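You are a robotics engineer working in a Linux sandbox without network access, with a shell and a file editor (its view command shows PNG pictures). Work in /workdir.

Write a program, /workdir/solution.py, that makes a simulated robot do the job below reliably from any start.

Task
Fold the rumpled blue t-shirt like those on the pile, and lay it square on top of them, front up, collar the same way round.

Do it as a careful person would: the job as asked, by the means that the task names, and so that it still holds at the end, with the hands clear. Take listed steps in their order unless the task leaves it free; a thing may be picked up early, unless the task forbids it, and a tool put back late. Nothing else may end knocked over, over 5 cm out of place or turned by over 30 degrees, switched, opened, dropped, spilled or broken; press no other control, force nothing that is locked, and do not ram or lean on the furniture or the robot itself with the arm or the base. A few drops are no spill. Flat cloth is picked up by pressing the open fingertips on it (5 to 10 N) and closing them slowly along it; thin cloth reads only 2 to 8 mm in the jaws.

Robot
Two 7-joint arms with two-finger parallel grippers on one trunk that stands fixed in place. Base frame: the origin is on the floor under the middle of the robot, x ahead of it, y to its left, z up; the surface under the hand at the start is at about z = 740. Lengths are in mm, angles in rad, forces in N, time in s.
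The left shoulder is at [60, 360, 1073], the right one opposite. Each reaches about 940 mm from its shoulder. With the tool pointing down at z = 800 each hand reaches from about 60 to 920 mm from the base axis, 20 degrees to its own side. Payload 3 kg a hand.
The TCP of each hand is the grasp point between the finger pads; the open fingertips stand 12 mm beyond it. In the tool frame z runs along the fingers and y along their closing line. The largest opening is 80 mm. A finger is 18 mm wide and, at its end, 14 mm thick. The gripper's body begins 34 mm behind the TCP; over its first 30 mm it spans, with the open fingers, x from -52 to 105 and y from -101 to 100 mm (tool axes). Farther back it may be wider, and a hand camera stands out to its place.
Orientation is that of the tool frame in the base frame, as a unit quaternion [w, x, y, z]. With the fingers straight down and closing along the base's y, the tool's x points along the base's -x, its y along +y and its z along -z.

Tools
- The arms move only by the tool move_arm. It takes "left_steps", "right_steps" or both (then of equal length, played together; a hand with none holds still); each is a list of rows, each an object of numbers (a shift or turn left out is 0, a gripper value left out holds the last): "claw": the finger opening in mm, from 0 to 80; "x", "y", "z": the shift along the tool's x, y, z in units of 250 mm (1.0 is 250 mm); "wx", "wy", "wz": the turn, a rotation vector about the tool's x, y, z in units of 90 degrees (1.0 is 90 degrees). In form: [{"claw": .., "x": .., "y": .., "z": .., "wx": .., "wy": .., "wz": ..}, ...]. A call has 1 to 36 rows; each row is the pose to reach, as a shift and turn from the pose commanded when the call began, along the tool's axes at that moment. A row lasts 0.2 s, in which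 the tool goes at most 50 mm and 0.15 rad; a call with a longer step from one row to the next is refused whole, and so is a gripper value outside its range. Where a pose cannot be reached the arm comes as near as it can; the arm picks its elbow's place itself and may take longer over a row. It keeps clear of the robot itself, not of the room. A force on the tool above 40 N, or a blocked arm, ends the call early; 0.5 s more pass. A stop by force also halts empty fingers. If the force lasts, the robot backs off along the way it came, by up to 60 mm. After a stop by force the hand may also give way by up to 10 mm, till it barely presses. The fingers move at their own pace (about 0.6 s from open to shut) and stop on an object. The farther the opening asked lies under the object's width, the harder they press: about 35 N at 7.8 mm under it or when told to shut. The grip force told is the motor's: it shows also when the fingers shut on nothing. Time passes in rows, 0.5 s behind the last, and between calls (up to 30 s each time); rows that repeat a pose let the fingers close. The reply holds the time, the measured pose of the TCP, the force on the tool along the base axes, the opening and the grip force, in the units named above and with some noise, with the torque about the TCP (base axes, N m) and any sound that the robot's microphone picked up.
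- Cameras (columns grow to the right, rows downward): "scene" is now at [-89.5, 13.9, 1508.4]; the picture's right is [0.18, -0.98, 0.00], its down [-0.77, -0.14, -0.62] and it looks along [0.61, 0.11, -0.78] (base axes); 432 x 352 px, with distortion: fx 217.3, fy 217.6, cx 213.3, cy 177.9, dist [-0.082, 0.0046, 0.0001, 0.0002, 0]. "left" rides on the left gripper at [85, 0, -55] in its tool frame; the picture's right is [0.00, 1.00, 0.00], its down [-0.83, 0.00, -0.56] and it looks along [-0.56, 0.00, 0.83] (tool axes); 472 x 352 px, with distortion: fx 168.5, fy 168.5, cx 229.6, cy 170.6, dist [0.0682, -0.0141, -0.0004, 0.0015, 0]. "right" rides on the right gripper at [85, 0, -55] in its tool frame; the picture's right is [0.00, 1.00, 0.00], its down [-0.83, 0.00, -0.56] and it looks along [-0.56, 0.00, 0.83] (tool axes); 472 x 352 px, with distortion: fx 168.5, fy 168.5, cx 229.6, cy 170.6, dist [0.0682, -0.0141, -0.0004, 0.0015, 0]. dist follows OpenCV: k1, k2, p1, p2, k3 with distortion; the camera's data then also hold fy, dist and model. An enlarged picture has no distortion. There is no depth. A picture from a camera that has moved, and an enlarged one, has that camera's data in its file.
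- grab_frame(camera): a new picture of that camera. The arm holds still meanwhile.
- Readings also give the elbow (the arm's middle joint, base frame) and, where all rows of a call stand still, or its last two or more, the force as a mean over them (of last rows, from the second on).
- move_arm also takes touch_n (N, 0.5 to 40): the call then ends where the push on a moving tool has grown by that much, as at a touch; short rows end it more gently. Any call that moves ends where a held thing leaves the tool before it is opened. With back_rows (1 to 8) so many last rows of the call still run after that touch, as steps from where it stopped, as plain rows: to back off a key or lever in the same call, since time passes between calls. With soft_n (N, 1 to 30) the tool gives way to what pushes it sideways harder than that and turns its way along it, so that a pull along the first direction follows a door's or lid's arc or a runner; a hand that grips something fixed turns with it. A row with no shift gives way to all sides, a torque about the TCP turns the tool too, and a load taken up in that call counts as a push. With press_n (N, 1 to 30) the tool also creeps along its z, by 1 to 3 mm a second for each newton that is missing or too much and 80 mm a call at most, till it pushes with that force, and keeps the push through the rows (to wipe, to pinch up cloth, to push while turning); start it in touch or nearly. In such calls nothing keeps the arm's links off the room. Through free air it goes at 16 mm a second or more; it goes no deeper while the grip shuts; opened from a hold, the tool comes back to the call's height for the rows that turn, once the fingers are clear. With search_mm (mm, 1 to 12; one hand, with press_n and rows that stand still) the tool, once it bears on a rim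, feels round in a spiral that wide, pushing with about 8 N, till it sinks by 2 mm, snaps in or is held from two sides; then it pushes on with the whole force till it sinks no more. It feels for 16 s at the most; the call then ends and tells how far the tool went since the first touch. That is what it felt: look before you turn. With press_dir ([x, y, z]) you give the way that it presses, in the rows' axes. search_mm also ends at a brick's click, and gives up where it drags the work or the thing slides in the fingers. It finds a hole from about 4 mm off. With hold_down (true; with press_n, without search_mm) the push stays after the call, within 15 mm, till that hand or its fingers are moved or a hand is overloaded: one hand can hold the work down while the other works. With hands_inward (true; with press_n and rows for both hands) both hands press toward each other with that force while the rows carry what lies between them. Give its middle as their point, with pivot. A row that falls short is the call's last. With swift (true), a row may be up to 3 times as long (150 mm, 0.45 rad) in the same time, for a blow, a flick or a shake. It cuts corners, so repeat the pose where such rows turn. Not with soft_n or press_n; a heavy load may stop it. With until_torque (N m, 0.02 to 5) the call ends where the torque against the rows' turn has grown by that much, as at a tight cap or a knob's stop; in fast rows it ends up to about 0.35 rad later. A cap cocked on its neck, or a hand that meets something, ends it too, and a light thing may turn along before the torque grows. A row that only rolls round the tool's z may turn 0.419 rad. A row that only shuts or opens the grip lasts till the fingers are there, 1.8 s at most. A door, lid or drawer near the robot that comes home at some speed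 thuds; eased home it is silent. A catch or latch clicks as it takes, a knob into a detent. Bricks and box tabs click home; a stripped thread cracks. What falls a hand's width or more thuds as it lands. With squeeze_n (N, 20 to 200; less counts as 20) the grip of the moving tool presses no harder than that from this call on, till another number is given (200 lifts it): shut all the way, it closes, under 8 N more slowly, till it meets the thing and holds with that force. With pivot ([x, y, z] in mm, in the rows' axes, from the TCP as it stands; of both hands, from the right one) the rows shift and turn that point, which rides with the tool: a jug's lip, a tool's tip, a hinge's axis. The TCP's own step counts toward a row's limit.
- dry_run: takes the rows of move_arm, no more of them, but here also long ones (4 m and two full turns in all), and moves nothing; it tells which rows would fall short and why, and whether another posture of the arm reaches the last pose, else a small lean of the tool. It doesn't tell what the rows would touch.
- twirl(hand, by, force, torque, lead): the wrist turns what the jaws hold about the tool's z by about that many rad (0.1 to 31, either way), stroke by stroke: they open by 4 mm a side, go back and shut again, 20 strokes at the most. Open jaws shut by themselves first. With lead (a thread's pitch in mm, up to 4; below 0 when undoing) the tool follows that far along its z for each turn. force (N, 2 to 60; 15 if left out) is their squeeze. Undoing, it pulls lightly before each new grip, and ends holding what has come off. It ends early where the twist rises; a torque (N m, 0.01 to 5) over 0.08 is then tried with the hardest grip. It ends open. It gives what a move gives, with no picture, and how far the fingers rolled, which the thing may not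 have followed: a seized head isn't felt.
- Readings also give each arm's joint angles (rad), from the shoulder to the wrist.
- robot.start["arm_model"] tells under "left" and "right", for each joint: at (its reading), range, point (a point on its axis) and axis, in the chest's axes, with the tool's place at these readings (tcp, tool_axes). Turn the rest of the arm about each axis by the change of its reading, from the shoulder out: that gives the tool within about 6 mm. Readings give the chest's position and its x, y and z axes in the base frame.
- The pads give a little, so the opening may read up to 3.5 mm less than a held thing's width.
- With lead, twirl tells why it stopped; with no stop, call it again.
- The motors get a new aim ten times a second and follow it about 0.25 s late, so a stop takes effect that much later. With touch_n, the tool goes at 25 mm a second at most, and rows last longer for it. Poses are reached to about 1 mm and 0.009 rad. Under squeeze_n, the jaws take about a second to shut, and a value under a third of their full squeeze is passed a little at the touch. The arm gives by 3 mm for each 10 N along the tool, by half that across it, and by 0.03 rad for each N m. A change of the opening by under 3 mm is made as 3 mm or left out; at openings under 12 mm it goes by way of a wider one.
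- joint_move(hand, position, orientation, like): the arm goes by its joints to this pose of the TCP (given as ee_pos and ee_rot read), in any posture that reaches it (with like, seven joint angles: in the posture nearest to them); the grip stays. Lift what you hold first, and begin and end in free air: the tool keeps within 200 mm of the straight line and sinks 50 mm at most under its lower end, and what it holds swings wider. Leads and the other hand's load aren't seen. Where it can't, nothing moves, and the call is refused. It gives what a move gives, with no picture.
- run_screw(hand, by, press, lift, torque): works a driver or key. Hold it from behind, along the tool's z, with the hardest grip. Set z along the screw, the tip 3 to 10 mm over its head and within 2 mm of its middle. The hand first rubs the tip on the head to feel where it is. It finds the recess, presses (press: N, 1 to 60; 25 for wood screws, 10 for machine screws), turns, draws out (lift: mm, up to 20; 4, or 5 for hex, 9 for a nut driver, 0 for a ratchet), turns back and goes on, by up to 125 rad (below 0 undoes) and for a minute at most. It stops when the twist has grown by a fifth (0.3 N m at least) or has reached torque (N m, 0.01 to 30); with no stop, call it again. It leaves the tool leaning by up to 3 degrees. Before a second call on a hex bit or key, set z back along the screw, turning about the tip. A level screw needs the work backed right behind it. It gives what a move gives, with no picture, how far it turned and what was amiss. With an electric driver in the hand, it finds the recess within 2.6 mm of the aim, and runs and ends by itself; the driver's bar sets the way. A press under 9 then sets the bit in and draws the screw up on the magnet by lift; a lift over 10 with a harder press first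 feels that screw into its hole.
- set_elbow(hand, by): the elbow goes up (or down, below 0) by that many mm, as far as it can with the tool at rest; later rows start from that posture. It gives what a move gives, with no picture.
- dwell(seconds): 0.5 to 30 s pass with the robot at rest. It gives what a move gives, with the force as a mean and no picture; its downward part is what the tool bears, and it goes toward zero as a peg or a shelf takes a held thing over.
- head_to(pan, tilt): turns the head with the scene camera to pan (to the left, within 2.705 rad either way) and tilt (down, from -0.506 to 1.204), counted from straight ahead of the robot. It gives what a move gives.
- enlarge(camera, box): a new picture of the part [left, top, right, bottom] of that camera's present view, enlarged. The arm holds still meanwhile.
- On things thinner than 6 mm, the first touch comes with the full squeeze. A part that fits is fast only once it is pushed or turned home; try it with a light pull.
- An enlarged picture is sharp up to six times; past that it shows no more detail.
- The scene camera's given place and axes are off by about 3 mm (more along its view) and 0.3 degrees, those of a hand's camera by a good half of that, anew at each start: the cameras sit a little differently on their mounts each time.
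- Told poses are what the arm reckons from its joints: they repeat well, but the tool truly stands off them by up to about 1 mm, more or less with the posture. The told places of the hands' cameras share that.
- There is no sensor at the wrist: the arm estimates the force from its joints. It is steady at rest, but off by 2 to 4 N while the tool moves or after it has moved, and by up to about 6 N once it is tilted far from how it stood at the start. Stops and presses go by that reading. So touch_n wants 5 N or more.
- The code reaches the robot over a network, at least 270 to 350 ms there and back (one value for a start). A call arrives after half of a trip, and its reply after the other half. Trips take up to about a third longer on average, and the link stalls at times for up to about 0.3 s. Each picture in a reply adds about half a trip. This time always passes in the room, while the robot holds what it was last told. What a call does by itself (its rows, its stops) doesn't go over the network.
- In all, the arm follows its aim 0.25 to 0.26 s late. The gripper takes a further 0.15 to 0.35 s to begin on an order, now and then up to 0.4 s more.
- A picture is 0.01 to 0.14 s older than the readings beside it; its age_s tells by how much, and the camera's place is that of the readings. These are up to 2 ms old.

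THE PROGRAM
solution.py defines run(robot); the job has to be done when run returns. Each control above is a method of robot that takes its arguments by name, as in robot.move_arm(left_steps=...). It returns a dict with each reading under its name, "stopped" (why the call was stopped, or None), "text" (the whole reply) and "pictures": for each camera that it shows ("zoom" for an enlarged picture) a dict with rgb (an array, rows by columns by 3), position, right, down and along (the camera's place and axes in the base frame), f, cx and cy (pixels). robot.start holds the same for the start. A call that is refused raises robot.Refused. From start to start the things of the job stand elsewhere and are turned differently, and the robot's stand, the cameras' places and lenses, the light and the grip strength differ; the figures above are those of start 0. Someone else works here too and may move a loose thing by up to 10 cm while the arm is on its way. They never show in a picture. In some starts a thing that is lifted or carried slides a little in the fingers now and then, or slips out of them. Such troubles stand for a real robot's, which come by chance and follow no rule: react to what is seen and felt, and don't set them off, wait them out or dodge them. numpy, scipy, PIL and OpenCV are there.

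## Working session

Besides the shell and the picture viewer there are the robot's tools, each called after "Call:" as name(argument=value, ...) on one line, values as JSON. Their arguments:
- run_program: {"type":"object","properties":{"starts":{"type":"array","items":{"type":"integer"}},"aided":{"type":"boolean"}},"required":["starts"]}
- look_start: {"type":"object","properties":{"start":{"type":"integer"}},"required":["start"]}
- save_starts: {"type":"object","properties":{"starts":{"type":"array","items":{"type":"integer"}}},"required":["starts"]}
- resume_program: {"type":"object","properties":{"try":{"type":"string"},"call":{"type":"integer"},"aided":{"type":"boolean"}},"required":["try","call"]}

Start 0 reads:
clock: 0.0
left_ee_pos: [499.1, 217.4, 993.0]
left_ee_rot: [0.0, 0.0, 1.0, 0.0]
left_wrist_force: [0.0, 0.0, 0.0]
left_moment: [0.0, 0.0, 0.0]
left_opening: 79.9
left_finger_force: 0.0
left_joint angles: [0.209, -0.15, 0.105, 2.461, 0.021, 0.831, 0.298]
left_elbow: [91.1, 345.0, 1397.8]
right_ee_pos: [502.8, -159.0, 1046.5]
right_ee_rot: [0.001, 0.0, 1.0, -0.001]
right_wrist_force: [0.0, 0.0, 0.0]
right_moment: [0.0, 0.0, 0.0]
right_opening: 79.9
right_finger_force: 0.0
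right_joint angles: [0.323, -0.155, 0.101, 2.313, 0.017, 0.983, 0.414]
right_elbow: [88.1, -341.9, 1397.9]
chest position: [0.1, -0.0, 1072.9]
chest axes: [[1.0, 0.0, 0.0], [0.0, 1.0, 0.0], [0.0, 0.0, 1.0]]
head pan, tilt: [0.185, 0.895]
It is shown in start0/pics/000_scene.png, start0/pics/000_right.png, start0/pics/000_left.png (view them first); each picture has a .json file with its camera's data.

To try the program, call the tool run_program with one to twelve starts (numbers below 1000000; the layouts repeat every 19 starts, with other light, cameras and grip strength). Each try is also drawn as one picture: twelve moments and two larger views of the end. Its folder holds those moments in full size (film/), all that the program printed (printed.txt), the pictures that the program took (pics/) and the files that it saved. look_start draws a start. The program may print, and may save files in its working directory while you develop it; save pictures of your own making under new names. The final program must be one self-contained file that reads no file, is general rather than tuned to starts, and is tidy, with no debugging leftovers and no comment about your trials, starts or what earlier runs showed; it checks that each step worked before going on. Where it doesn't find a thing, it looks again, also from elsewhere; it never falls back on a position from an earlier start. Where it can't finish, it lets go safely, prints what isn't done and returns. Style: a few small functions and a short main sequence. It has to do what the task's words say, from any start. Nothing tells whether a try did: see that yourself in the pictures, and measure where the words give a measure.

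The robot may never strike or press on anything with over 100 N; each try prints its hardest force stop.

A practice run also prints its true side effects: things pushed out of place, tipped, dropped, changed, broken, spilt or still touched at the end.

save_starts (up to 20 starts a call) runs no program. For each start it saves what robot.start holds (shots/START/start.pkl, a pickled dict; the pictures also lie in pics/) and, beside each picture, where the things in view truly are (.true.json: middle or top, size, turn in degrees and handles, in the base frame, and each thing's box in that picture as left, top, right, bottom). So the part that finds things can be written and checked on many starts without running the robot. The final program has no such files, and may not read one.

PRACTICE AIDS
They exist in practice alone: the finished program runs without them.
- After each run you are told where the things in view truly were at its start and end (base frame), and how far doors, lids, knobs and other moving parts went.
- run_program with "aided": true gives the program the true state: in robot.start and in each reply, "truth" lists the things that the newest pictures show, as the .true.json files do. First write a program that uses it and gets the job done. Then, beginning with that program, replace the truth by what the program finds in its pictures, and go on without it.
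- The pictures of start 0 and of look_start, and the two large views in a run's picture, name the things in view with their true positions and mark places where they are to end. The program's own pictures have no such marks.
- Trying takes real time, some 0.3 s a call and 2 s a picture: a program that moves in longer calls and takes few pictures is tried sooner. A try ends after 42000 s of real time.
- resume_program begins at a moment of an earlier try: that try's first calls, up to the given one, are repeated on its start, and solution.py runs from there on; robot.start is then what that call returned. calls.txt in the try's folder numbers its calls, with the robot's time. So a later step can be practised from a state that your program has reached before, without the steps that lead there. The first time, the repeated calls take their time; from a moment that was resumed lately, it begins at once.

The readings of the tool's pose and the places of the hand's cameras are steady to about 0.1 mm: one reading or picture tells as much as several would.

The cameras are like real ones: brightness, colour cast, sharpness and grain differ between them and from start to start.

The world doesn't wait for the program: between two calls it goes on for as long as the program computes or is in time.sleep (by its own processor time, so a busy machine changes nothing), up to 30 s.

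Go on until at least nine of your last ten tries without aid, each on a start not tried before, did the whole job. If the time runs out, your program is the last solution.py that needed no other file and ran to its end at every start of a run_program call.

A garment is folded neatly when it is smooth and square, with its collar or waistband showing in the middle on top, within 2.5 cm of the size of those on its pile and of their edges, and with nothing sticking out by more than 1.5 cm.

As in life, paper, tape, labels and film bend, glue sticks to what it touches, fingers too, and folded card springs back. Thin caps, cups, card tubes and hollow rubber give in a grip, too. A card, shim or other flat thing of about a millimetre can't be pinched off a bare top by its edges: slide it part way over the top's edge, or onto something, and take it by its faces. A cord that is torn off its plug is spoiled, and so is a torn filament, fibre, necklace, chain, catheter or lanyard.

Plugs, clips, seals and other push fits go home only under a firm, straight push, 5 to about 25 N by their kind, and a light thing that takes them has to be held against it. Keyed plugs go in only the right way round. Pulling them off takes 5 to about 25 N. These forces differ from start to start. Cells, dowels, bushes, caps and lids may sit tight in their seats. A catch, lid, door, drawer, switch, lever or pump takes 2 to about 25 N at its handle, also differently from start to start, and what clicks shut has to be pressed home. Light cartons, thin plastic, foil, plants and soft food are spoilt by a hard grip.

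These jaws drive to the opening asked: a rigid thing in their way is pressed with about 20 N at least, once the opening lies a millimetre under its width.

```bash
cd /workdir; ls -laR . | head -50; cat start0/pics/*.json; nproc; free -g; python3 -c "import sys; print(sys.version)"; pip list 2>/dev/null
```

```text
.:
total 16
drwxr-xr-x  4 agent agent 4096 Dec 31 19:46 .
drwxr-xr-x 22 root  root  4096 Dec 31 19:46 ..
drwxr-xr-x  2 agent agent 4096 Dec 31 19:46 pics
drwxr-xr-x  3 agent agent 4096 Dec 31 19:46 start0

./pics:
total 8
drwxr-xr-x 2 agent agent 4096 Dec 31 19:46 .
drwxr-xr-x 4 agent agent 4096 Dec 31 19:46 ..

./start0:
total 12
drwxr-xr-x 3 agent agent 4096 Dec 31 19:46 .
drwxr-xr-x 4 agent agent 4096 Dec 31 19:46 ..
drwxr-xr-x 2 agent agent 4096 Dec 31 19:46 pics

./start0/pics:
total 648
drwxr-xr-x 2 agent agent   4096 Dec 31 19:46 .
drwxr-xr-x 3 agent agent   4096 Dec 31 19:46 ..
-rw-r--r-- 1 agent agent    272 Jan  1  1970 000_left.json
-rw-r--r-- 1 agent agent 218513 Jan  1  1970 000_left.png
-rw-r--r-- 1 agent agent    274 Jan  1  1970 000_right.json
-rw-r--r-- 1 agent agent 198373 Jan  1  1970 000_right.png
-rw-r--r-- 1 agent agent    271 Jan  1  1970 000_scene.json
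-rw-r--r-- 1 agent agent 220916 Jan  1  1970 000_scene.png
{"position": [413.5, 217.1, 1047.7], "right": [-0.0001, 1.0, -0.0009], "down": [0.8265, 0.0006, 0.563], "along": [0.563, -0.0006, -0.8265], "f": 168.5, "cx": 229.6, "cy": 170.6, "fy": 168.5, "dist": [0.0682, -0.0141, -0.0004, 0.0015, 0], "model": "radial", "age_s": 0.018}{"position": [417.6, -158.5, 1101.6], "right": [0.0001, 1.0, -0.0021], "down": [0.8257, 0.0011, 0.5641], "along": [0.5641, -0.0018, -0.8257], "f": 168.5, "cx": 229.6, "cy": 170.6, "fy": 168.5, "dist": [0.0682, -0.0141, -0.0004, 0.0015, 0], "model": "radial", "age_s": 0.021}{"position": [-89.5, 13.9, 1508.4], "right": [0.1837, -0.983, 0.0], "down": [-0.7674, -0.1434, -0.6249], "along": [0.6143, 0.1148, -0.7807], "f": 217.3, "cx": 213.3, "cy": 177.9, "fy": 217.6, "dist": [-0.082, 0.0046, 0.0001, 0.0002, 0], "model": "radial", "age_s": 0.045}2
               total        used        free      shared  buff/cache   available
Mem:               3           0           3           0           0           3
Swap:              0           0           0
3.13.15 (main, Aug  5 2026, 12:25:43) [GCC 15.3.0]
```

View /workdir/start0/pics/000_scene.png

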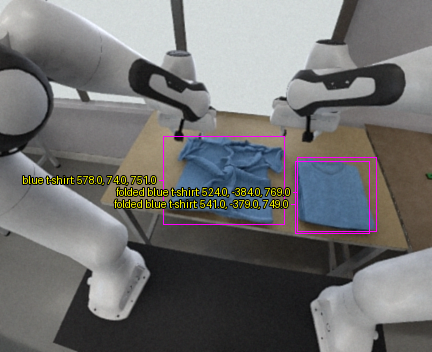

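View /workdir/start0/pics/000_left.png

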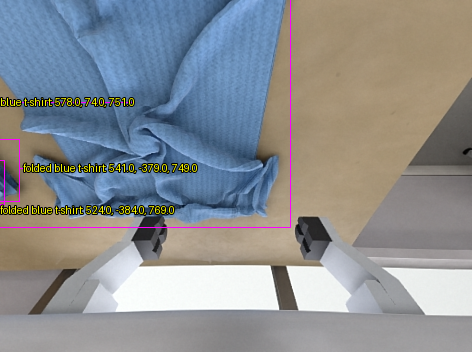

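View /workdir/start0/pics/000_right.png

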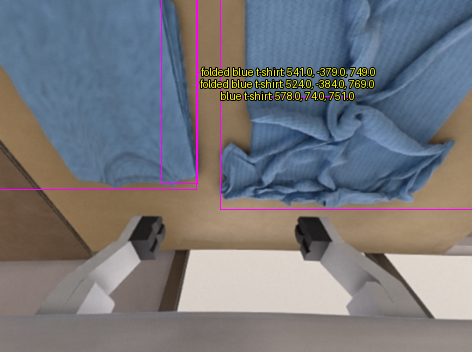

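Call:
save_starts(starts=[0,1,2,3,4,5,6,7,8,9,10,11,12,13,14,15,16,17,18,19])

```text
shots/0: start.pkl, pics/000_scene.true.json, pics/000_right.true.json, pics/000_left.true.json
shots/1: start.pkl, pics/000_scene.true.json, pics/000_right.true.json, pics/000_left.true.json
shots/2: start.pkl, pics/000_scene.true.json, pics/000_right.true.json, pics/000_left.true.json
shots/3: start.pkl, pics/000_scene.true.json, pics/000_right.true.json, pics/000_left.true.json
shots/4: start.pkl, pics/000_scene.true.json, pics/000_right.true.json, pics/000_left.true.json
shots/5: start.pkl, pics/000_scene.true.json, pics/000_right.true.json, pics/000_left.true.json
shots/6: start.pkl, pics/000_scene.true.json, pics/000_right.true.json, pics/000_left.true.json
shots/7: start.pkl, pics/000_scene.true.json, pics/000_right.true.json, pics/000_left.true.json
shots/8: start.pkl, pics/000_scene.true.json, pics/000_right.true.json, pics/000_left.true.json
shots/9: start.pkl, pics/000_scene.true.json, pics/000_right.true.json, pics/000_left.true.json
shots/10: start.pkl, pics/000_scene.true.json, pics/000_right.true.json, pics/000_left.true.json
shots/11: start.pkl, pics/000_scene.true.json, pics/000_right.true.json, pics/000_left.true.json
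shots/12: start.pkl, pics/000_scene.true.json, pics/000_right.true.json, pics/000_left.true.json
shots/13: start.pkl, pics/000_scene.true.json, pics/000_right.true.json, pics/000_left.true.json
shots/14: start.pkl, pics/000_scene.true.json, pics/000_right.true.json, pics/000_left.true.json
shots/15: start.pkl, pics/000_scene.true.json, pics/000_right.true.json, pics/000_left.true.json
shots/16: start.pkl, pics/000_scene.true.json, pics/000_right.true.json, pics/000_left.true.json
shots/17: start.pkl, pics/000_scene.true.json, pics/000_right.true.json, pics/000_left.true.json
shots/18: start.pkl, pics/000_scene.true.json, pics/000_right.true.json, pics/000_left.true.json
shots/19: start.pkl, pics/000_scene.true.json, pics/000_right.true.json, pics/000_left.true.json
```

Call:
look_start(start=1)

```text
clock: 0.0
left_ee_pos: [428.9, 307.3, 1074.6]
left_ee_rot: [0.0, 0.0, 1.0, 0.0]
left_wrist_force: [0.0, 0.0, 0.0]
left_moment: [0.0, 0.0, 0.0]
left_opening: 80.1
left_finger_force: 0.1
left_joint angles: [0.072, -0.548, 0.065, 2.599, 0.038, 1.091, 0.11]
left_elbow: [-35.1, 362.0, 1386.0]
right_ee_pos: [585.4, -107.8, 1025.1]
right_ee_rot: [-0.001, 0.0, 1.0, 0.0]
right_wrist_force: [0.0, 0.0, 0.0]
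right_moment: [0.0, 0.0, 0.0]
right_opening: 80.1
right_finger_force: 0.0
right_joint angles: [0.374, 0.15, 0.077, 2.0, -0.014, 0.993, 0.457]
right_elbow: [177.0, -307.0, 1373.0]
chest position: [0.0, 0.1, 1073.0]
chest axes: [[1.0, 0.0004, 0.0], [-0.0004, 1.0, 0.0], [0.0, 0.0, 1.0]]
head pan, tilt: [0.358, 0.944]
pictures: runs/002_start1/pics/000_scene.png, runs/002_start1/pics/000_right.png, runs/002_start1/pics/000_left.png
```

```bash
cd /workdir; cat shots/0/pics/000_scene.true.json; echo; python3 -c "
import pickle
d=pickle.load(open('shots/0/start.pkl','rb'))
for k,v in d.items():
    if k=='pictures':
        for c,p in v.items():
            print(c,{a:(b if a!='rgb' else b.shape) for a,b in p.items()})
    else: print(k,repr(v))
"; python3 -c "
import numpy, scipy, cv2, PIL; print(numpy.__version__, scipy.__version__, cv2.__version__, PIL.__version__)"; python3 -c "import matplotlib" ; python3 -c "import numba"; which gcc g++ cc
python3 - <<'E'
import json,pickle
for s in range(20):
    t=json.load(open(f'shots/{s}/pics/000_scene.true.json'))
    print(s,t)
E
```

```text
{"time_s": 0.0, "things": [{"name": "blue t-shirt", "centre": [578.0, 74.0, 751.0], "corners": [[319.0, 296.0, 764.0], [333.0, -138.0, 754.0], [748.0, -178.0, 752.0], [751.0, 303.0, 760.0]], "top_z": 785.0, "own_corners": [[332.0, 305.0, 742.0], [336.0, -136.0, 741.0], [716.0, -185.0, 762.0], [723.0, 306.0, 741.0]], "lies_open": 0.56, "neck": [736.0, 60.0, 742.0], "box": [163, 136, 284, 224]}, {"name": "folded blue t-shirt", "centre": [524.0, -384.0, 769.0], "size": [286.0, 372.0, 20.0], "yaw": -89.0, "tilt": 0, "foot_top_z": [760.0, 779.0], "box": [297, 157, 376, 231]}, {"name": "folded blue t-shirt", "centre": [541.0, -379.0, 749.0], "size": [286.0, 372.0, 20.0], "yaw": -91.0, "tilt": 0, "foot_top_z":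 [736.0, 762.0], "box": [295, 161, 369, 233]}]}
stopped None
text 'clock: 0.0\nleft_ee_pos: [499.1, 217.4, 993.0]\nleft_ee_rot: [0.0, 0.0, 1.0, 0.0]\nleft_wrist_force: [0.0, 0.0, 0.0]\nleft_moment: [0.0, 0.0, 0.0]\nleft_opening: 79.9\nleft_finger_force: 0.0\nleft_joint angles: [0.209, -0.15, 0.105, 2.461, 0.021, 0.831, 0.298]\nleft_elbow: [91.1, 345.0, 1397.8]\nright_ee_pos: [502.8, -159.0, 1046.5]\nright_ee_rot: [0.001, 0.0, 1.0, -0.001]\nright_wrist_force: [0.0, 0.0, 0.0]\nright_moment: [0.0, 0.0, 0.0]\nright_opening: 79.9\nright_finger_force: 0.0\nright_joint angles: [0.323, -0.155, 0.101, 2.313, 0.017, 0.983, 0.414]\nright_elbow: [88.1, -341.9, 1397.9]\nchest position: [0.1, -0.0, 1072.9]\nchest axes: [[1.0, 0.0, 0.0], [0.0, 1.0, 0.0], [0.0, 0.0, 1.0]]\nhead pan, tilt: [0.185, 0.895]'
clock 0.0
left_ee_pos [499.1, 217.4, 993.0]
left_ee_rot [0.0, 0.0, 1.0, 0.0]
left_wrist_force [0.0, 0.0, 0.0]
left_moment [0.0, 0.0, 0.0]
left_opening 79.9
left_finger_force 0.0
left_joint angles [0.209, -0.15, 0.105, 2.461, 0.021, 0.831, 0.298]
left_elbow [91.1, 345.0, 1397.8]
right_ee_pos [502.8, -159.0, 1046.5]
right_ee_rot [0.001, 0.0, 1.0, -0.001]
right_wrist_force [0.0, 0.0, 0.0]
right_moment [0.0, 0.0, 0.0]
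right_opening 79.9
right_finger_force 0.0
right_joint angles [0.323, -0.155, 0.101, 2.313, 0.017, 0.983, 0.414]
right_elbow [88.1, -341.9, 1397.9]
chest position [0.1, -0.0, 1072.9]
chest axes [[1.0, 0.0, 0.0], [0.0, 1.0, 0.0], [0.0, 0.0, 1.0]]
head pan, tilt [0.185, 0.895]
scene {'position': array([ -89.5,   13.9, 1508.4]), 'right': array([ 0.1837, -0.983 ,  0.    ]), 'down': array([-0.7674, -0.1434, -0.6249]), 'along': array([ 0.6143,  0.1148, -0.7807]), 'f': 217.3, 'cx': 213.3, 'cy': 177.9, 'fy': 217.6, 'dist': array([-0.082 ,  0.0046,  0.0001,  0.0002,  0.    ]), 'model': 'radial', 'age_s': 0.045, 'rgb': (352, 432, 3)}
right {'position': array([ 417.6, -158.5, 1101.6]), 'right': array([ 1.0e-04,  1.0e+00, -2.1e-03]), 'down': array([0.8257, 0.0011, 0.5641]), 'along': array([ 0.5641, -0.0018, -0.8257]), 'f': 168.5, 'cx': 229.6, 'cy': 170.6, 'fy': 168.5, 'dist': array([ 0.0682, -0.0141, -0.0004,  0.0015,  0.    ]), 'model': 'radial', 'age_s': 0.021, 'rgb': (352, 472, 3)}
left {'position': array([ 413.5,  217.1, 1047.7]), 'right': array([-1.e-04,  1.e+00, -9.e-04]), 'down': array([8.265e-01, 6.000e-04, 5.630e-01]), 'along': array([ 5.630e-01, -6.000e-04, -8.265e-01]), 'f': 168.5, 'cx': 229.6, 'cy': 170.6, 'fy': 168.5, 'dist': array([ 0.0682, -0.0141, -0.0004,  0.0015,  0.    ]), 'model': 'radial', 'age_s': 0.018, 'rgb': (352, 472, 3)}
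arm_model {'left': {'at': [0.20857, -0.15097, 0.10489, 2.46039, 0.02129, 0.83165, 0.29845], 'range': [[-2.86234, 2.86234], [-1.72788, 1.72788], [-2.86234, 2.86234], [0.10472, 3.03687], [-2.86234, 2.86234], [-0.57596, 3.12414], [-3.64774, 2.07694]], 'point': [[60.0, 360.0, 0.0], [60.0, 360.0, 0.0], [13.5, 369.8, 312.4], [91.1, 344.6, 324.7], [414.9, 243.3, 127.0], [414.9, 243.3, 127.0], [499.0, 217.4, 20.0]], 'axis': [[0.0, 0.0, -1.0], [0.2071, 0.9783, 0.0], [0.1471, -0.0311, -0.9886], [0.3073, 0.9515, 0.0157], [-0.7064, 0.217, 0.6738], [0.2936, 0.9559, 0.0], [0.0001, 0.0, 1.0]], 'slides': [False, False, False, False, False, False, False], 'tcp': [499.0, 217.4, -80.0], 'tool_axes': [[-1.0, -0.0004, 0.0001], [-0.0004, 1.0, 0.0], [-0.0001, 0.0, -1.0]]}, 'right': {'at': [0.32219, -0.15533, 0.10193, 2.31343, 0.01693, 0.98227, 0.41364], 'range': [[-2.86234, 2.86234], [-1.72788, 1.72788], [-2.86234, 2.86234], [0.10472, 3.03687], [-2.86234, 2.86234], [-0.57596, 3.12414], [-3.64774, 2.07694]], 'point': [[60.0, -360.0, 0.0], [60.0, -360.0, 0.0], [13.6, -375.5, 312.2], [87.9, -341.8, 324.9], [421.9, -194.0, 180.5], [421.9, -194.0, 180.5], [502.6, -158.8, 73.5]], 'axis': [[0.0, 0.0, 1.0], [-0.3166, 0.9486, 0.0], [-0.1467, -0.049, 0.988], [-0.4104, 0.9118, -0.0157], [0.7622, 0.3335, -0.5548], [-0.4018, 0.9157, -0.0017], [0.0011, -0.0013, -1.0]], 'slides': [False, False, False, False, False, False, False], 'tcp': [502.7, -158.9, -26.5], 'tool_axes': [[-1.0, 0.0002, -0.0011], [0.0002, 1.0, -0.0013], [0.0011, -0.0013, -1.0]]}}
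2.3.5 1.16.1 4.12.0 12.3.0
0 {'time_s': 0.0, 'things': [{'name': 'blue t-shirt', 'centre': [578.0, 74.0, 751.0], 'corners': [[319.0, 296.0, 764.0], [333.0, -138.0, 754.0], [748.0, -178.0, 752.0], [751.0, 303.0, 760.0]], 'top_z': 785.0, 'own_corners': [[332.0, 305.0, 742.0], [336.0, -136.0, 741.0], [716.0, -185.0, 762.0], [723.0, 306.0, 741.0]], 'lies_open': 0.56, 'neck': [736.0, 60.0, 742.0], 'box': [163, 136, 284, 224]}, {'name': 'folded blue t-shirt', 'centre': [524.0, -384.0, 769.0], 'size': [286.0, 372.0, 20.0], 'yaw': -89.0, 'tilt': 0, 'foot_top_z': [760.0, 779.0], 'box': [297, 157, 376, 231]}, {'name': 'folded blue t-shirt', 'centre': [541.0, -379.0, 749.0], 'size': [286.0, 372.0, 20.0], 'yaw': -91.0, 'tilt': 0, 'foot_top_z': [736.0, 762.0], 'box': [295, 161, 369, 233]}]}
1 {'time_s': 0.0, 'things': [{'name': 'blue t-shirt', 'centre': [539.0, 136.0, 751.0], 'corners': [[276.0, 352.0, 764.0], [298.0, -80.0, 754.0], [714.0, -112.0, 752.0], [707.0, 368.0, 760.0]], 'top_z': 785.0, 'own_corners': [[289.0, 362.0, 742.0], [300.0, -79.0, 741.0], [681.0, -120.0, 762.0], [679.0, 371.0, 741.0]], 'lies_open': 0.55, 'neck': [697.0, 125.0, 742.0], 'box': [164, 119, 310, 232]}, {'name': 'folded blue t-shirt', 'centre': [474.0, -334.0, 769.0], 'size': [286.0, 372.0, 20.0], 'yaw': -89.0, 'tilt': 0, 'foot_top_z': [760.0, 779.0], 'box': [321, 165, 409, 268]}, {'name': 'folded blue t-shirt', 'centre': [491.0, -329.0, 749.0], 'size': [286.0, 372.0, 20.0], 'yaw': -91.0, 'tilt': 0, 'foot_top_z': [736.0, 762.0], 'box': [316, 167, 401, 268]}]}
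2 {'time_s': 0.0, 'things': [{'name': 'blue t-shirt', 'centre': [676.0, 109.0, 751.0], 'corners': [[404.0, 313.0, 764.0], [445.0, -118.0, 754.0], [862.0, -132.0, 752.0], [834.0, 347.0, 760.0]], 'top_z': 785.0, 'own_corners': [[417.0, 324.0, 742.0], [448.0, -117.0, 741.0], [830.0, -140.0, 763.0], [806.0, 349.0, 741.0]], 'lies_open': 0.56, 'neck': [835.0, 104.0, 742.0], 'box': [160, 126, 269, 200]}, {'name': 'folded blue t-shirt', 'centre': [574.0, -384.0, 769.0], 'size': [286.0, 372.0, 20.0], 'yaw': -89.0, 'tilt': 0, 'foot_top_z': [760.0, 779.0], 'box': [291, 151, 367, 218]}, {'name': 'folded blue t-shirt', 'centre': [591.0, -379.0, 749.0], 'size': [286.0, 372.0, 20.0], 'yaw': -91.0, 'tilt': 0, 'foot_top_z': [736.0, 762.0], 'box': [290, 154, 361, 220]}]}
3 {'time_s': 0.0, 'things': [{'name': 'blue t-shirt', 'centre': [563.0, 4.0, 751.0], 'corners': [[303.0, -189.0, 754.0], [714.0, -261.0, 752.0], [754.0, 218.0, 760.0], [323.0, 244.0, 764.0]], 'top_z': 785.0, 'own_corners': [[337.0, 253.0, 742.0], [305.0, -187.0, 741.0], [681.0, -265.0, 763.0], [726.0, 224.0, 741.0]], 'lies_open': 0.56, 'neck': [720.0, -23.0, 742.0], 'box': [139, 136, 260, 221]}, {'name': 'folded blue t-shirt', 'centre': [474.0, -484.0, 769.0], 'size': [286.0, 372.0, 20.0], 'yaw': -89.0, 'tilt': 0, 'foot_top_z': [760.0, 779.0], 'box': [279, 146, 367, 215]}, {'name': 'folded blue t-shirt', 'centre': [491.0, -479.0, 749.0], 'size': [286.0, 372.0, 20.0], 'yaw': -91.0, 'tilt': 0, 'foot_top_z': [736.0, 762.0], 'box': [277, 153, 361, 216]}]}
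4 {'time_s': 0.0, 'things': [{'name': 'blue t-shirt', 'centre': [568.0, 43.0, 751.0], 'corners': [[281.0, 225.0, 764.0], [356.0, -201.0, 754.0], [773.0, -182.0, 752.0], [707.0, 293.0, 760.0]], 'top_z': 785.0, 'own_corners': [[292.0, 237.0, 742.0], [358.0, -200.0, 741.0], [741.0, -194.0, 763.0], [679.0, 293.0, 741.0]], 'lies_open': 0.56, 'neck': [727.0, 51.0, 742.0], 'box': [158, 133, 279, 224]}, {'name': 'folded blue t-shirt', 'centre': [474.0, -434.0, 769.0], 'size': [286.0, 372.0, 20.0], 'yaw': -89.0, 'tilt': 0, 'foot_top_z': [760.0, 779.0], 'box': [296, 156, 386, 233]}, {'name': 'folded blue t-shirt', 'centre': [491.0, -429.0, 749.0], 'size': [286.0, 372.0, 20.0], 'yaw': -91.0, 'tilt': 0, 'foot_top_z': [736.0, 762.0], 'box': [294, 160, 379, 235]}]}
5 {'time_s': 0.0, 'things': [{'name': 'blue t-shirt', 'centre': [536.0, 43.0, 751.0], 'corners': [[275.0, 261.0, 764.0], [294.0, -172.0, 754.0], [709.0, -207.0, 752.0], [706.0, 274.0, 760.0]], 'top_z': 785.0, 'own_corners': [[287.0, 271.0, 742.0], [296.0, -171.0, 741.0], [677.0, -214.0, 763.0], [678.0, 277.0, 741.0]], 'lies_open': 0.56, 'neck': [694.0, 31.0, 742.0], 'box': [140, 133, 248, 218]}, {'name': 'folded blue t-shirt', 'centre': [474.0, -434.0, 769.0], 'size': [286.0, 372.0, 20.0], 'yaw': -89.0, 'tilt': 0, 'foot_top_z': [760.0, 779.0], 'box': [262, 139, 341, 202]}, {'name': 'folded blue t-shirt', 'centre': [491.0, -429.0, 749.0], 'size': [286.0, 372.0, 20.0], 'yaw': -91.0, 'tilt': 0, 'foot_top_z': [736.0, 762.0], 'box': [260, 146, 337, 202]}]}
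6 {'time_s': 0.0, 'things': [{'name': 'blue t-shirt', 'centre': [554.0, 107.0, 751.0], 'corners': [[267.0, 289.0, 764.0], [343.0, -138.0, 754.0], [759.0, -118.0, 752.0], [692.0, 358.0, 760.0]], 'top_z': 785.0, 'own_corners': [[278.0, 300.0, 742.0], [345.0, -136.0, 741.0], [728.0, -129.0, 763.0], [664.0, 358.0, 741.0]], 'lies_open': 0.56, 'neck': [713.0, 116.0, 742.0], 'box': [165, 116, 293, 211]}, {'name': 'folded blue t-shirt', 'centre': [474.0, -384.0, 769.0], 'size': [286.0, 372.0, 20.0], 'yaw': -89.0, 'tilt': 0, 'foot_top_z': [760.0, 779.0], 'box': [318, 151, 403, 243]}, {'name': 'folded blue t-shirt', 'centre': [491.0, -379.0, 749.0], 'size': [286.0, 372.0, 20.0], 'yaw': -91.0, 'tilt': 0, 'foot_top_z': [736.0, 762.0], 'box': [315, 154, 395, 244]}]}
7 {'time_s': 0.0, 'things': [{'name': 'blue t-shirt', 'centre': [564.0, 41.0, 751.0], 'corners': [[286.0, 237.0, 764.0], [340.0, -193.0, 754.0], [757.0, -194.0, 752.0], [714.0, 285.0, 760.0]], 'top_z': 785.0, 'own_corners': [[298.0, 248.0, 742.0], [342.0, -191.0, 741.0], [725.0, -204.0, 762.0], [686.0, 286.0, 741.0]], 'lies_open': 0.55, 'neck': [723.0, 42.0, 742.0], 'box': [155, 127, 283, 219]}, {'name': 'folded blue t-shirt', 'centre': [474.0, -434.0, 769.0], 'size': [286.0, 372.0, 20.0], 'yaw': -89.0, 'tilt': 0, 'foot_top_z': [760.0, 779.0], 'box': [303, 151, 397, 233]}, {'name': 'folded blue t-shirt', 'centre': [491.0, -429.0, 749.0], 'size': [286.0, 372.0, 20.0], 'yaw': -91.0, 'tilt': 0, 'foot_top_z': [736.0, 762.0], 'box': [302, 156, 390, 236]}]}
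8 {'time_s': 0.0, 'things': [{'name': 'blue t-shirt', 'centre': [556.0, 86.0, 751.0], 'corners': [[295.0, -105.0, 754.0], [705.0, -179.0, 752.0], [748.0, 299.0, 760.0], [317.0, 328.0, 764.0]], 'top_z': 785.0, 'own_corners': [[331.0, 337.0, 742.0], [297.0, -103.0, 741.0], [672.0, -183.0, 763.0], [720.0, 306.0, 741.0]], 'lies_open': 0.55, 'neck': [713.0, 59.0, 742.0], 'box': [150, 121, 302, 235]}, {'name': 'folded blue t-shirt', 'centre': [474.0, -384.0, 769.0], 'size': [286.0, 372.0, 20.0], 'yaw': -89.0, 'tilt': 0, 'foot_top_z': [760.0, 779.0], 'box': [316, 161, 410, 256]}, {'name': 'folded blue t-shirt', 'centre': [491.0, -379.0, 749.0], 'size': [286.0, 372.0, 20.0], 'yaw': -91.0, 'tilt': 0, 'foot_top_z': [736.0, 762.0], 'box': [315, 163, 402, 258]}]}
9 {'time_s': 0.0, 'things': [{'name': 'blue t-shirt', 'centre': [554.0, 72.0, 751.0], 'corners': [[299.0, 297.0, 764.0], [306.0, -137.0, 754.0], [721.0, -183.0, 752.0], [730.0, 298.0, 760.0]], 'top_z': 785.0, 'own_corners': [[312.0, 306.0, 742.0], [309.0, -135.0, 741.0], [688.0, -189.0, 762.0], [702.0, 302.0, 741.0]], 'lies_open': 0.56, 'neck': [712.0, 55.0, 742.0], 'box': [143, 141, 267, 231]}, {'name': 'folded blue t-shirt', 'centre': [474.0, -384.0, 769.0], 'size': [286.0, 372.0, 20.0], 'yaw': -89.0, 'tilt': 0, 'foot_top_z': [760.0, 779.0], 'box': [281, 162, 365, 236]}, {'name': 'folded blue t-shirt', 'centre': [491.0, -379.0, 749.0], 'size': [286.0, 372.0, 20.0], 'yaw': -91.0, 'tilt': 0, 'foot_top_z': [736.0, 762.0], 'box': [279, 166, 359, 238]}]}
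10 {'time_s': 0.0, 'things': [{'name': 'blue t-shirt', 'centre': [682.0, 78.0, 751.0], 'corners': [[412.0, 285.0, 764.0], [449.0, -147.0, 754.0], [866.0, -165.0, 752.0], [842.0, 315.0, 760.0]], 'top_z': 785.0, 'own_corners': [[424.0, 295.0, 742.0], [452.0, -146.0, 741.0], [834.0, -173.0, 762.0], [814.0, 317.0, 741.0]], 'lies_open': 0.56, 'neck': [841.0, 72.0, 742.0], 'box': [167, 129, 270, 200]}, {'name': 'folded blue t-shirt', 'centre': [574.0, -384.0, 769.0], 'size': [286.0, 372.0, 20.0], 'yaw': -89.0, 'tilt': 0, 'foot_top_z': [760.0, 779.0], 'box': [284, 152, 357, 215]}, {'name': 'folded blue t-shirt', 'centre': [591.0, -379.0, 749.0], 'size': [286.0, 372.0, 20.0], 'yaw': -91.0, 'tilt': 0, 'foot_top_z': [736.0, 762.0], 'box': [282, 155, 351, 217]}]}
11 {'time_s': 0.0, 'things': [{'name': 'blue t-shirt', 'centre': [534.0, -46.0, 751.0], 'corners': [[271.0, 171.0, 764.0], [294.0, -262.0, 755.0], [709.0, -295.0, 752.0], [703.0, 185.0, 760.0]], 'top_z': 785.0, 'own_corners': [[284.0, 180.0, 742.0], [296.0, -261.0, 741.0], [676.0, -304.0, 760.0], [674.0, 189.0, 741.0]], 'lies_open': 0.56, 'neck': [692.0, -57.0, 742.0], 'box': [164, 134, 286, 225]}, {'name': 'folded blue t-shirt', 'centre': [474.0, -484.0, 769.0], 'size': [286.0, 372.0, 20.0], 'yaw': -89.0, 'tilt': 0, 'foot_top_z': [760.0, 779.0], 'box': [291, 145, 381, 216]}, {'name': 'folded blue t-shirt', 'centre': [491.0, -479.0, 749.0], 'size': [286.0, 372.0, 20.0], 'yaw': -91.0, 'tilt': 0, 'foot_top_z': [736.0, 762.0], 'box': [289, 151, 375, 218]}]}
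12 {'time_s': 0.0, 'things': [{'name': 'blue t-shirt', 'centre': [573.0, -21.0, 751.0], 'corners': [[312.0, 197.0, 764.0], [331.0, -236.0, 754.0], [746.0, -271.0, 752.0], [743.0, 209.0, 760.0]], 'top_z': 785.0, 'own_corners': [[324.0, 207.0, 742.0], [333.0, -235.0, 741.0], [714.0, -278.0, 762.0], [714.0, 213.0, 741.0]], 'lies_open': 0.56, 'neck': [731.0, -33.0, 742.0], 'box': [157, 141, 264, 222]}, {'name': 'folded blue t-shirt', 'centre': [474.0, -484.0, 769.0], 'size': [286.0, 372.0, 20.0], 'yaw': -89.0, 'tilt': 0, 'foot_top_z': [760.0, 779.0], 'box': [275, 153, 357, 217]}, {'name': 'folded blue t-shirt', 'centre': [491.0, -479.0, 749.0], 'size': [286.0, 372.0, 20.0], 'yaw': -91.0, 'tilt': 0, 'foot_top_z': [736.0, 762.0], 'box': [274, 160, 352, 217]}]}
13 {'time_s': 0.0, 'things': [{'name': 'blue t-shirt', 'centre': [622.0, -20.0, 751.0], 'corners': [[349.0, 183.0, 764.0], [393.0, -248.0, 754.0], [810.0, -259.0, 752.0], [779.0, 220.0, 760.0]], 'top_z': 785.0, 'own_corners': [[361.0, 193.0, 742.0], [395.0, -247.0, 741.0], [778.0, -268.0, 763.0], [750.0, 222.0, 741.0]], 'lies_open': 0.56, 'neck': [781.0, -23.0, 742.0], 'box': [152, 124, 269, 212]}, {'name': 'folded blue t-shirt', 'centre': [524.0, -484.0, 769.0], 'size': [286.0, 372.0, 20.0], 'yaw': -89.0, 'tilt': 0, 'foot_top_z': [760.0, 779.0], 'box': [277, 136, 364, 202]}, {'name': 'folded blue t-shirt', 'centre': [541.0, -479.0, 749.0], 'size': [286.0, 372.0, 20.0], 'yaw': -91.0, 'tilt': 0, 'foot_top_z': [736.0, 762.0], 'box': [277, 143, 358, 203]}]}
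14 {'time_s': 0.0, 'things': [{'name': 'blue t-shirt', 'centre': [550.0, 163.0, 751.0], 'corners': [[277.0, 366.0, 764.0], [320.0, -65.0, 754.0], [737.0, -77.0, 752.0], [707.0, 403.0, 760.0]], 'top_z': 785.0, 'own_corners': [[289.0, 377.0, 742.0], [323.0, -63.0, 741.0], [705.0, -85.0, 763.0], [679.0, 405.0, 741.0]], 'lies_open': 0.55, 'neck': [709.0, 160.0, 742.0], 'box': [160, 102, 301, 207]}, {'name': 'folded blue t-shirt', 'centre': [474.0, -334.0, 769.0], 'size': [286.0, 372.0, 20.0], 'yaw': -89.0, 'tilt': 0, 'foot_top_z': [760.0, 779.0], 'box': [319, 148, 403, 246]}, {'name': 'folded blue t-shirt', 'centre': [491.0, -329.0, 749.0], 'size': [286.0, 372.0, 20.0], 'yaw': -91.0, 'tilt': 0, 'foot_top_z': [736.0, 762.0], 'box': [313, 150, 395, 247]}]}
15 {'time_s': 0.0, 'things': [{'name': 'blue t-shirt', 'centre': [610.0, 40.0, 751.0], 'corners': [[348.0, 257.0, 764.0], [368.0, -176.0, 754.0], [784.0, -209.0, 752.0], [779.0, 271.0, 760.0]], 'top_z': 785.0, 'own_corners': [[360.0, 267.0, 742.0], [371.0, -174.0, 741.0], [752.0, -216.0, 763.0], [751.0, 274.0, 741.0]], 'lies_open': 0.56, 'neck': [768.0, 29.0, 742.0], 'box': [145, 163, 273, 254]}, {'name': 'folded blue t-shirt', 'centre': [524.0, -434.0, 769.0], 'size': [286.0, 372.0, 20.0], 'yaw': -89.0, 'tilt': 0, 'foot_top_z': [760.0, 779.0], 'box': [291, 182, 389, 258]}, {'name': 'folded blue t-shirt', 'centre': [541.0, -429.0, 749.0], 'size': [286.0, 372.0, 20.0], 'yaw': -91.0, 'tilt': 0, 'foot_top_z': [736.0, 762.0], 'box': [289, 187, 382, 261]}]}
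16 {'time_s': 0.0, 'things': [{'name': 'blue t-shirt', 'centre': [563.0, 74.0, 751.0], 'corners': [[287.0, 273.0, 764.0], [336.0, -158.0, 754.0], [754.0, -163.0, 752.0], [716.0, 315.0, 760.0]], 'top_z': 785.0, 'own_corners': [[299.0, 283.0, 742.0], [339.0, -156.0, 741.0], [722.0, -173.0, 763.0], [688.0, 317.0, 741.0]], 'lies_open': 0.56, 'neck': [722.0, 73.0, 742.0], 'box': [164, 126, 299, 227]}, {'name': 'folded blue t-shirt', 'centre': [474.0, -434.0, 769.0], 'size': [286.0, 372.0, 20.0], 'yaw': -89.0, 'tilt': 0, 'foot_top_z': [760.0, 779.0], 'box': [329, 162, 425, 257]}, {'name': 'folded blue t-shirt', 'centre': [491.0, -429.0, 749.0], 'size': [286.0, 372.0, 20.0], 'yaw': -91.0, 'tilt': 0, 'foot_top_z': [736.0, 762.0], 'box': [328, 165, 417, 258]}]}
17 {'time_s': 0.0, 'things': [{'name': 'blue t-shirt', 'centre': [561.0, -9.0, 751.0], 'corners': [[289.0, 194.0, 764.0], [331.0, -237.0, 754.0], [748.0, -249.0, 752.0], [718.0, 230.0, 760.0]], 'top_z': 785.0, 'own_corners': [[301.0, 205.0, 742.0], [333.0, -235.0, 741.0], [716.0, -258.0, 762.0], [690.0, 232.0, 741.0]], 'lies_open': 0.55, 'neck': [720.0, -13.0, 742.0], 'box': [146, 137, 257, 225]}, {'name': 'folded blue t-shirt', 'centre': [474.0, -484.0, 769.0], 'size': [286.0, 372.0, 20.0], 'yaw': -89.0, 'tilt': 0, 'foot_top_z': [760.0, 779.0], 'box': [265, 144, 347, 206]}, {'name': 'folded blue t-shirt', 'centre': [491.0, -479.0, 749.0], 'size': [286.0, 372.0, 20.0], 'yaw': -91.0, 'tilt': 0, 'foot_top_z': [736.0, 762.0], 'box': [264, 152, 342, 207]}]}
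18 {'time_s': 0.0, 'things': [{'name': 'blue t-shirt', 'centre': [552.0, 22.0, 751.0], 'corners': [[293.0, 242.0, 764.0], [308.0, -191.0, 754.0], [723.0, -230.0, 752.0], [724.0, 250.0, 759.0]], 'top_z': 785.0, 'own_corners': [[305.0, 251.0, 742.0], [310.0, -190.0, 741.0], [691.0, -236.0, 763.0], [696.0, 254.0, 741.0]], 'lies_open': 0.56, 'neck': [710.0, 8.0, 742.0], 'box': [155, 145, 278, 236]}, {'name': 'folded blue t-shirt', 'centre': [474.0, -434.0, 769.0], 'size': [286.0, 372.0, 20.0], 'yaw': -89.0, 'tilt': 0, 'foot_top_z': [760.0, 779.0], 'box': [292, 166, 381, 241]}, {'name': 'folded blue t-shirt', 'centre': [491.0, -429.0, 749.0], 'size': [286.0, 372.0, 20.0], 'yaw': -91.0, 'tilt': 0, 'foot_top_z': [736.0, 762.0], 'box': [290, 170, 374, 243]}]}
19 {'time_s': 0.0, 'things': [{'name': 'blue t-shirt', 'centre': [578.0, 74.0, 751.0], 'corners': [[319.0, 296.0, 764.0], [333.0, -138.0, 754.0], [748.0, -178.0, 752.0], [751.0, 303.0, 760.0]], 'top_z': 785.0, 'own_corners': [[332.0, 305.0, 742.0], [336.0, -136.0, 741.0], [716.0, -185.0, 762.0], [723.0, 306.0, 741.0]], 'lies_open': 0.56, 'neck': [736.0, 60.0, 742.0], 'box': [160, 131, 282, 219]}, {'name': 'folded blue t-shirt', 'centre': [524.0, -384.0, 769.0], 'size': [286.0, 372.0, 20.0], 'yaw': -89.0, 'tilt': 0, 'foot_top_z': [760.0, 779.0], 'box': [295, 152, 375, 226]}, {'name': 'folded blue t-shirt', 'centre': [541.0, -379.0, 749.0], 'size': [286.0, 372.0, 20.0], 'yaw': -91.0, 'tilt': 0, 'foot_top_z': [736.0, 762.0], 'box': [294, 155, 369, 228]}]}Traceback (most recent call last):
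  File "<string>", line 1, in <module>
    import matplotlib
ModuleNotFoundError: No module named 'matplotlib'
Traceback (most recent call last):
  File "<string>", line 1, in <module>
    import numba
ModuleNotFoundError: No module named 'numba'
which: no gcc in (/usr/local/sbin:/usr/local/bin:/usr/sbin:/usr/bin:/sbin:/bin)
which: no g++ in (/usr/local/sbin:/usr/local/bin:/usr/sbin:/usr/bin:/sbin:/bin)
which: no cc in (/usr/local/sbin:/usr/local/bin:/usr/sbin:/usr/bin:/sbin:/bin)
```

```bash
cd /workdir; mkdir -p tmp; python3 - <<'E'
import pickle,numpy as np,cv2
ims=[]
for s in range(20):
    d=pickle.load(open(f'shots/{s}/start.pkl','rb'))
    im=d['pictures']['scene']['rgb'].copy()
    print(s,im.shape,d['pictures']['left']['rgb'].shape)
    im=cv2.resize(im,(432,352))
    cv2.putText(im,str(s),(5,25),0,0.8,(255,0,0),2)
    ims.append(im)
m=np.vstack([np.hstack(ims[i*4:i*4+4]) for i in range(5)])
cv2.imwrite('tmp/all.png',m[...,::-1])
E
```

```text
0 (352, 432, 3) (352, 472, 3)
1 (352, 432, 3) (352, 472, 3)
2 (352, 432, 3) (352, 472, 3)
3 (352, 432, 3) (352, 472, 3)
4 (352, 432, 3) (352, 472, 3)
5 (352, 432, 3) (352, 472, 3)
6 (352, 432, 3) (352, 472, 3)
7 (352, 432, 3) (352, 472, 3)
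8 (352, 432, 3) (352, 472, 3)
9 (352, 432, 3) (352, 472, 3)
10 (352, 432, 3) (352, 472, 3)
11 (352, 432, 3) (352, 472, 3)
12 (352, 432, 3) (352, 472, 3)
13 (352, 432, 3) (352, 472, 3)
14 (352, 432, 3) (352, 472, 3)
15 (352, 432, 3) (352, 472, 3)
16 (352, 432, 3) (352, 472, 3)
17 (352, 432, 3) (352, 472, 3)
18 (352, 432, 3) (352, 472, 3)
19 (352, 432, 3) (352, 472, 3)
```

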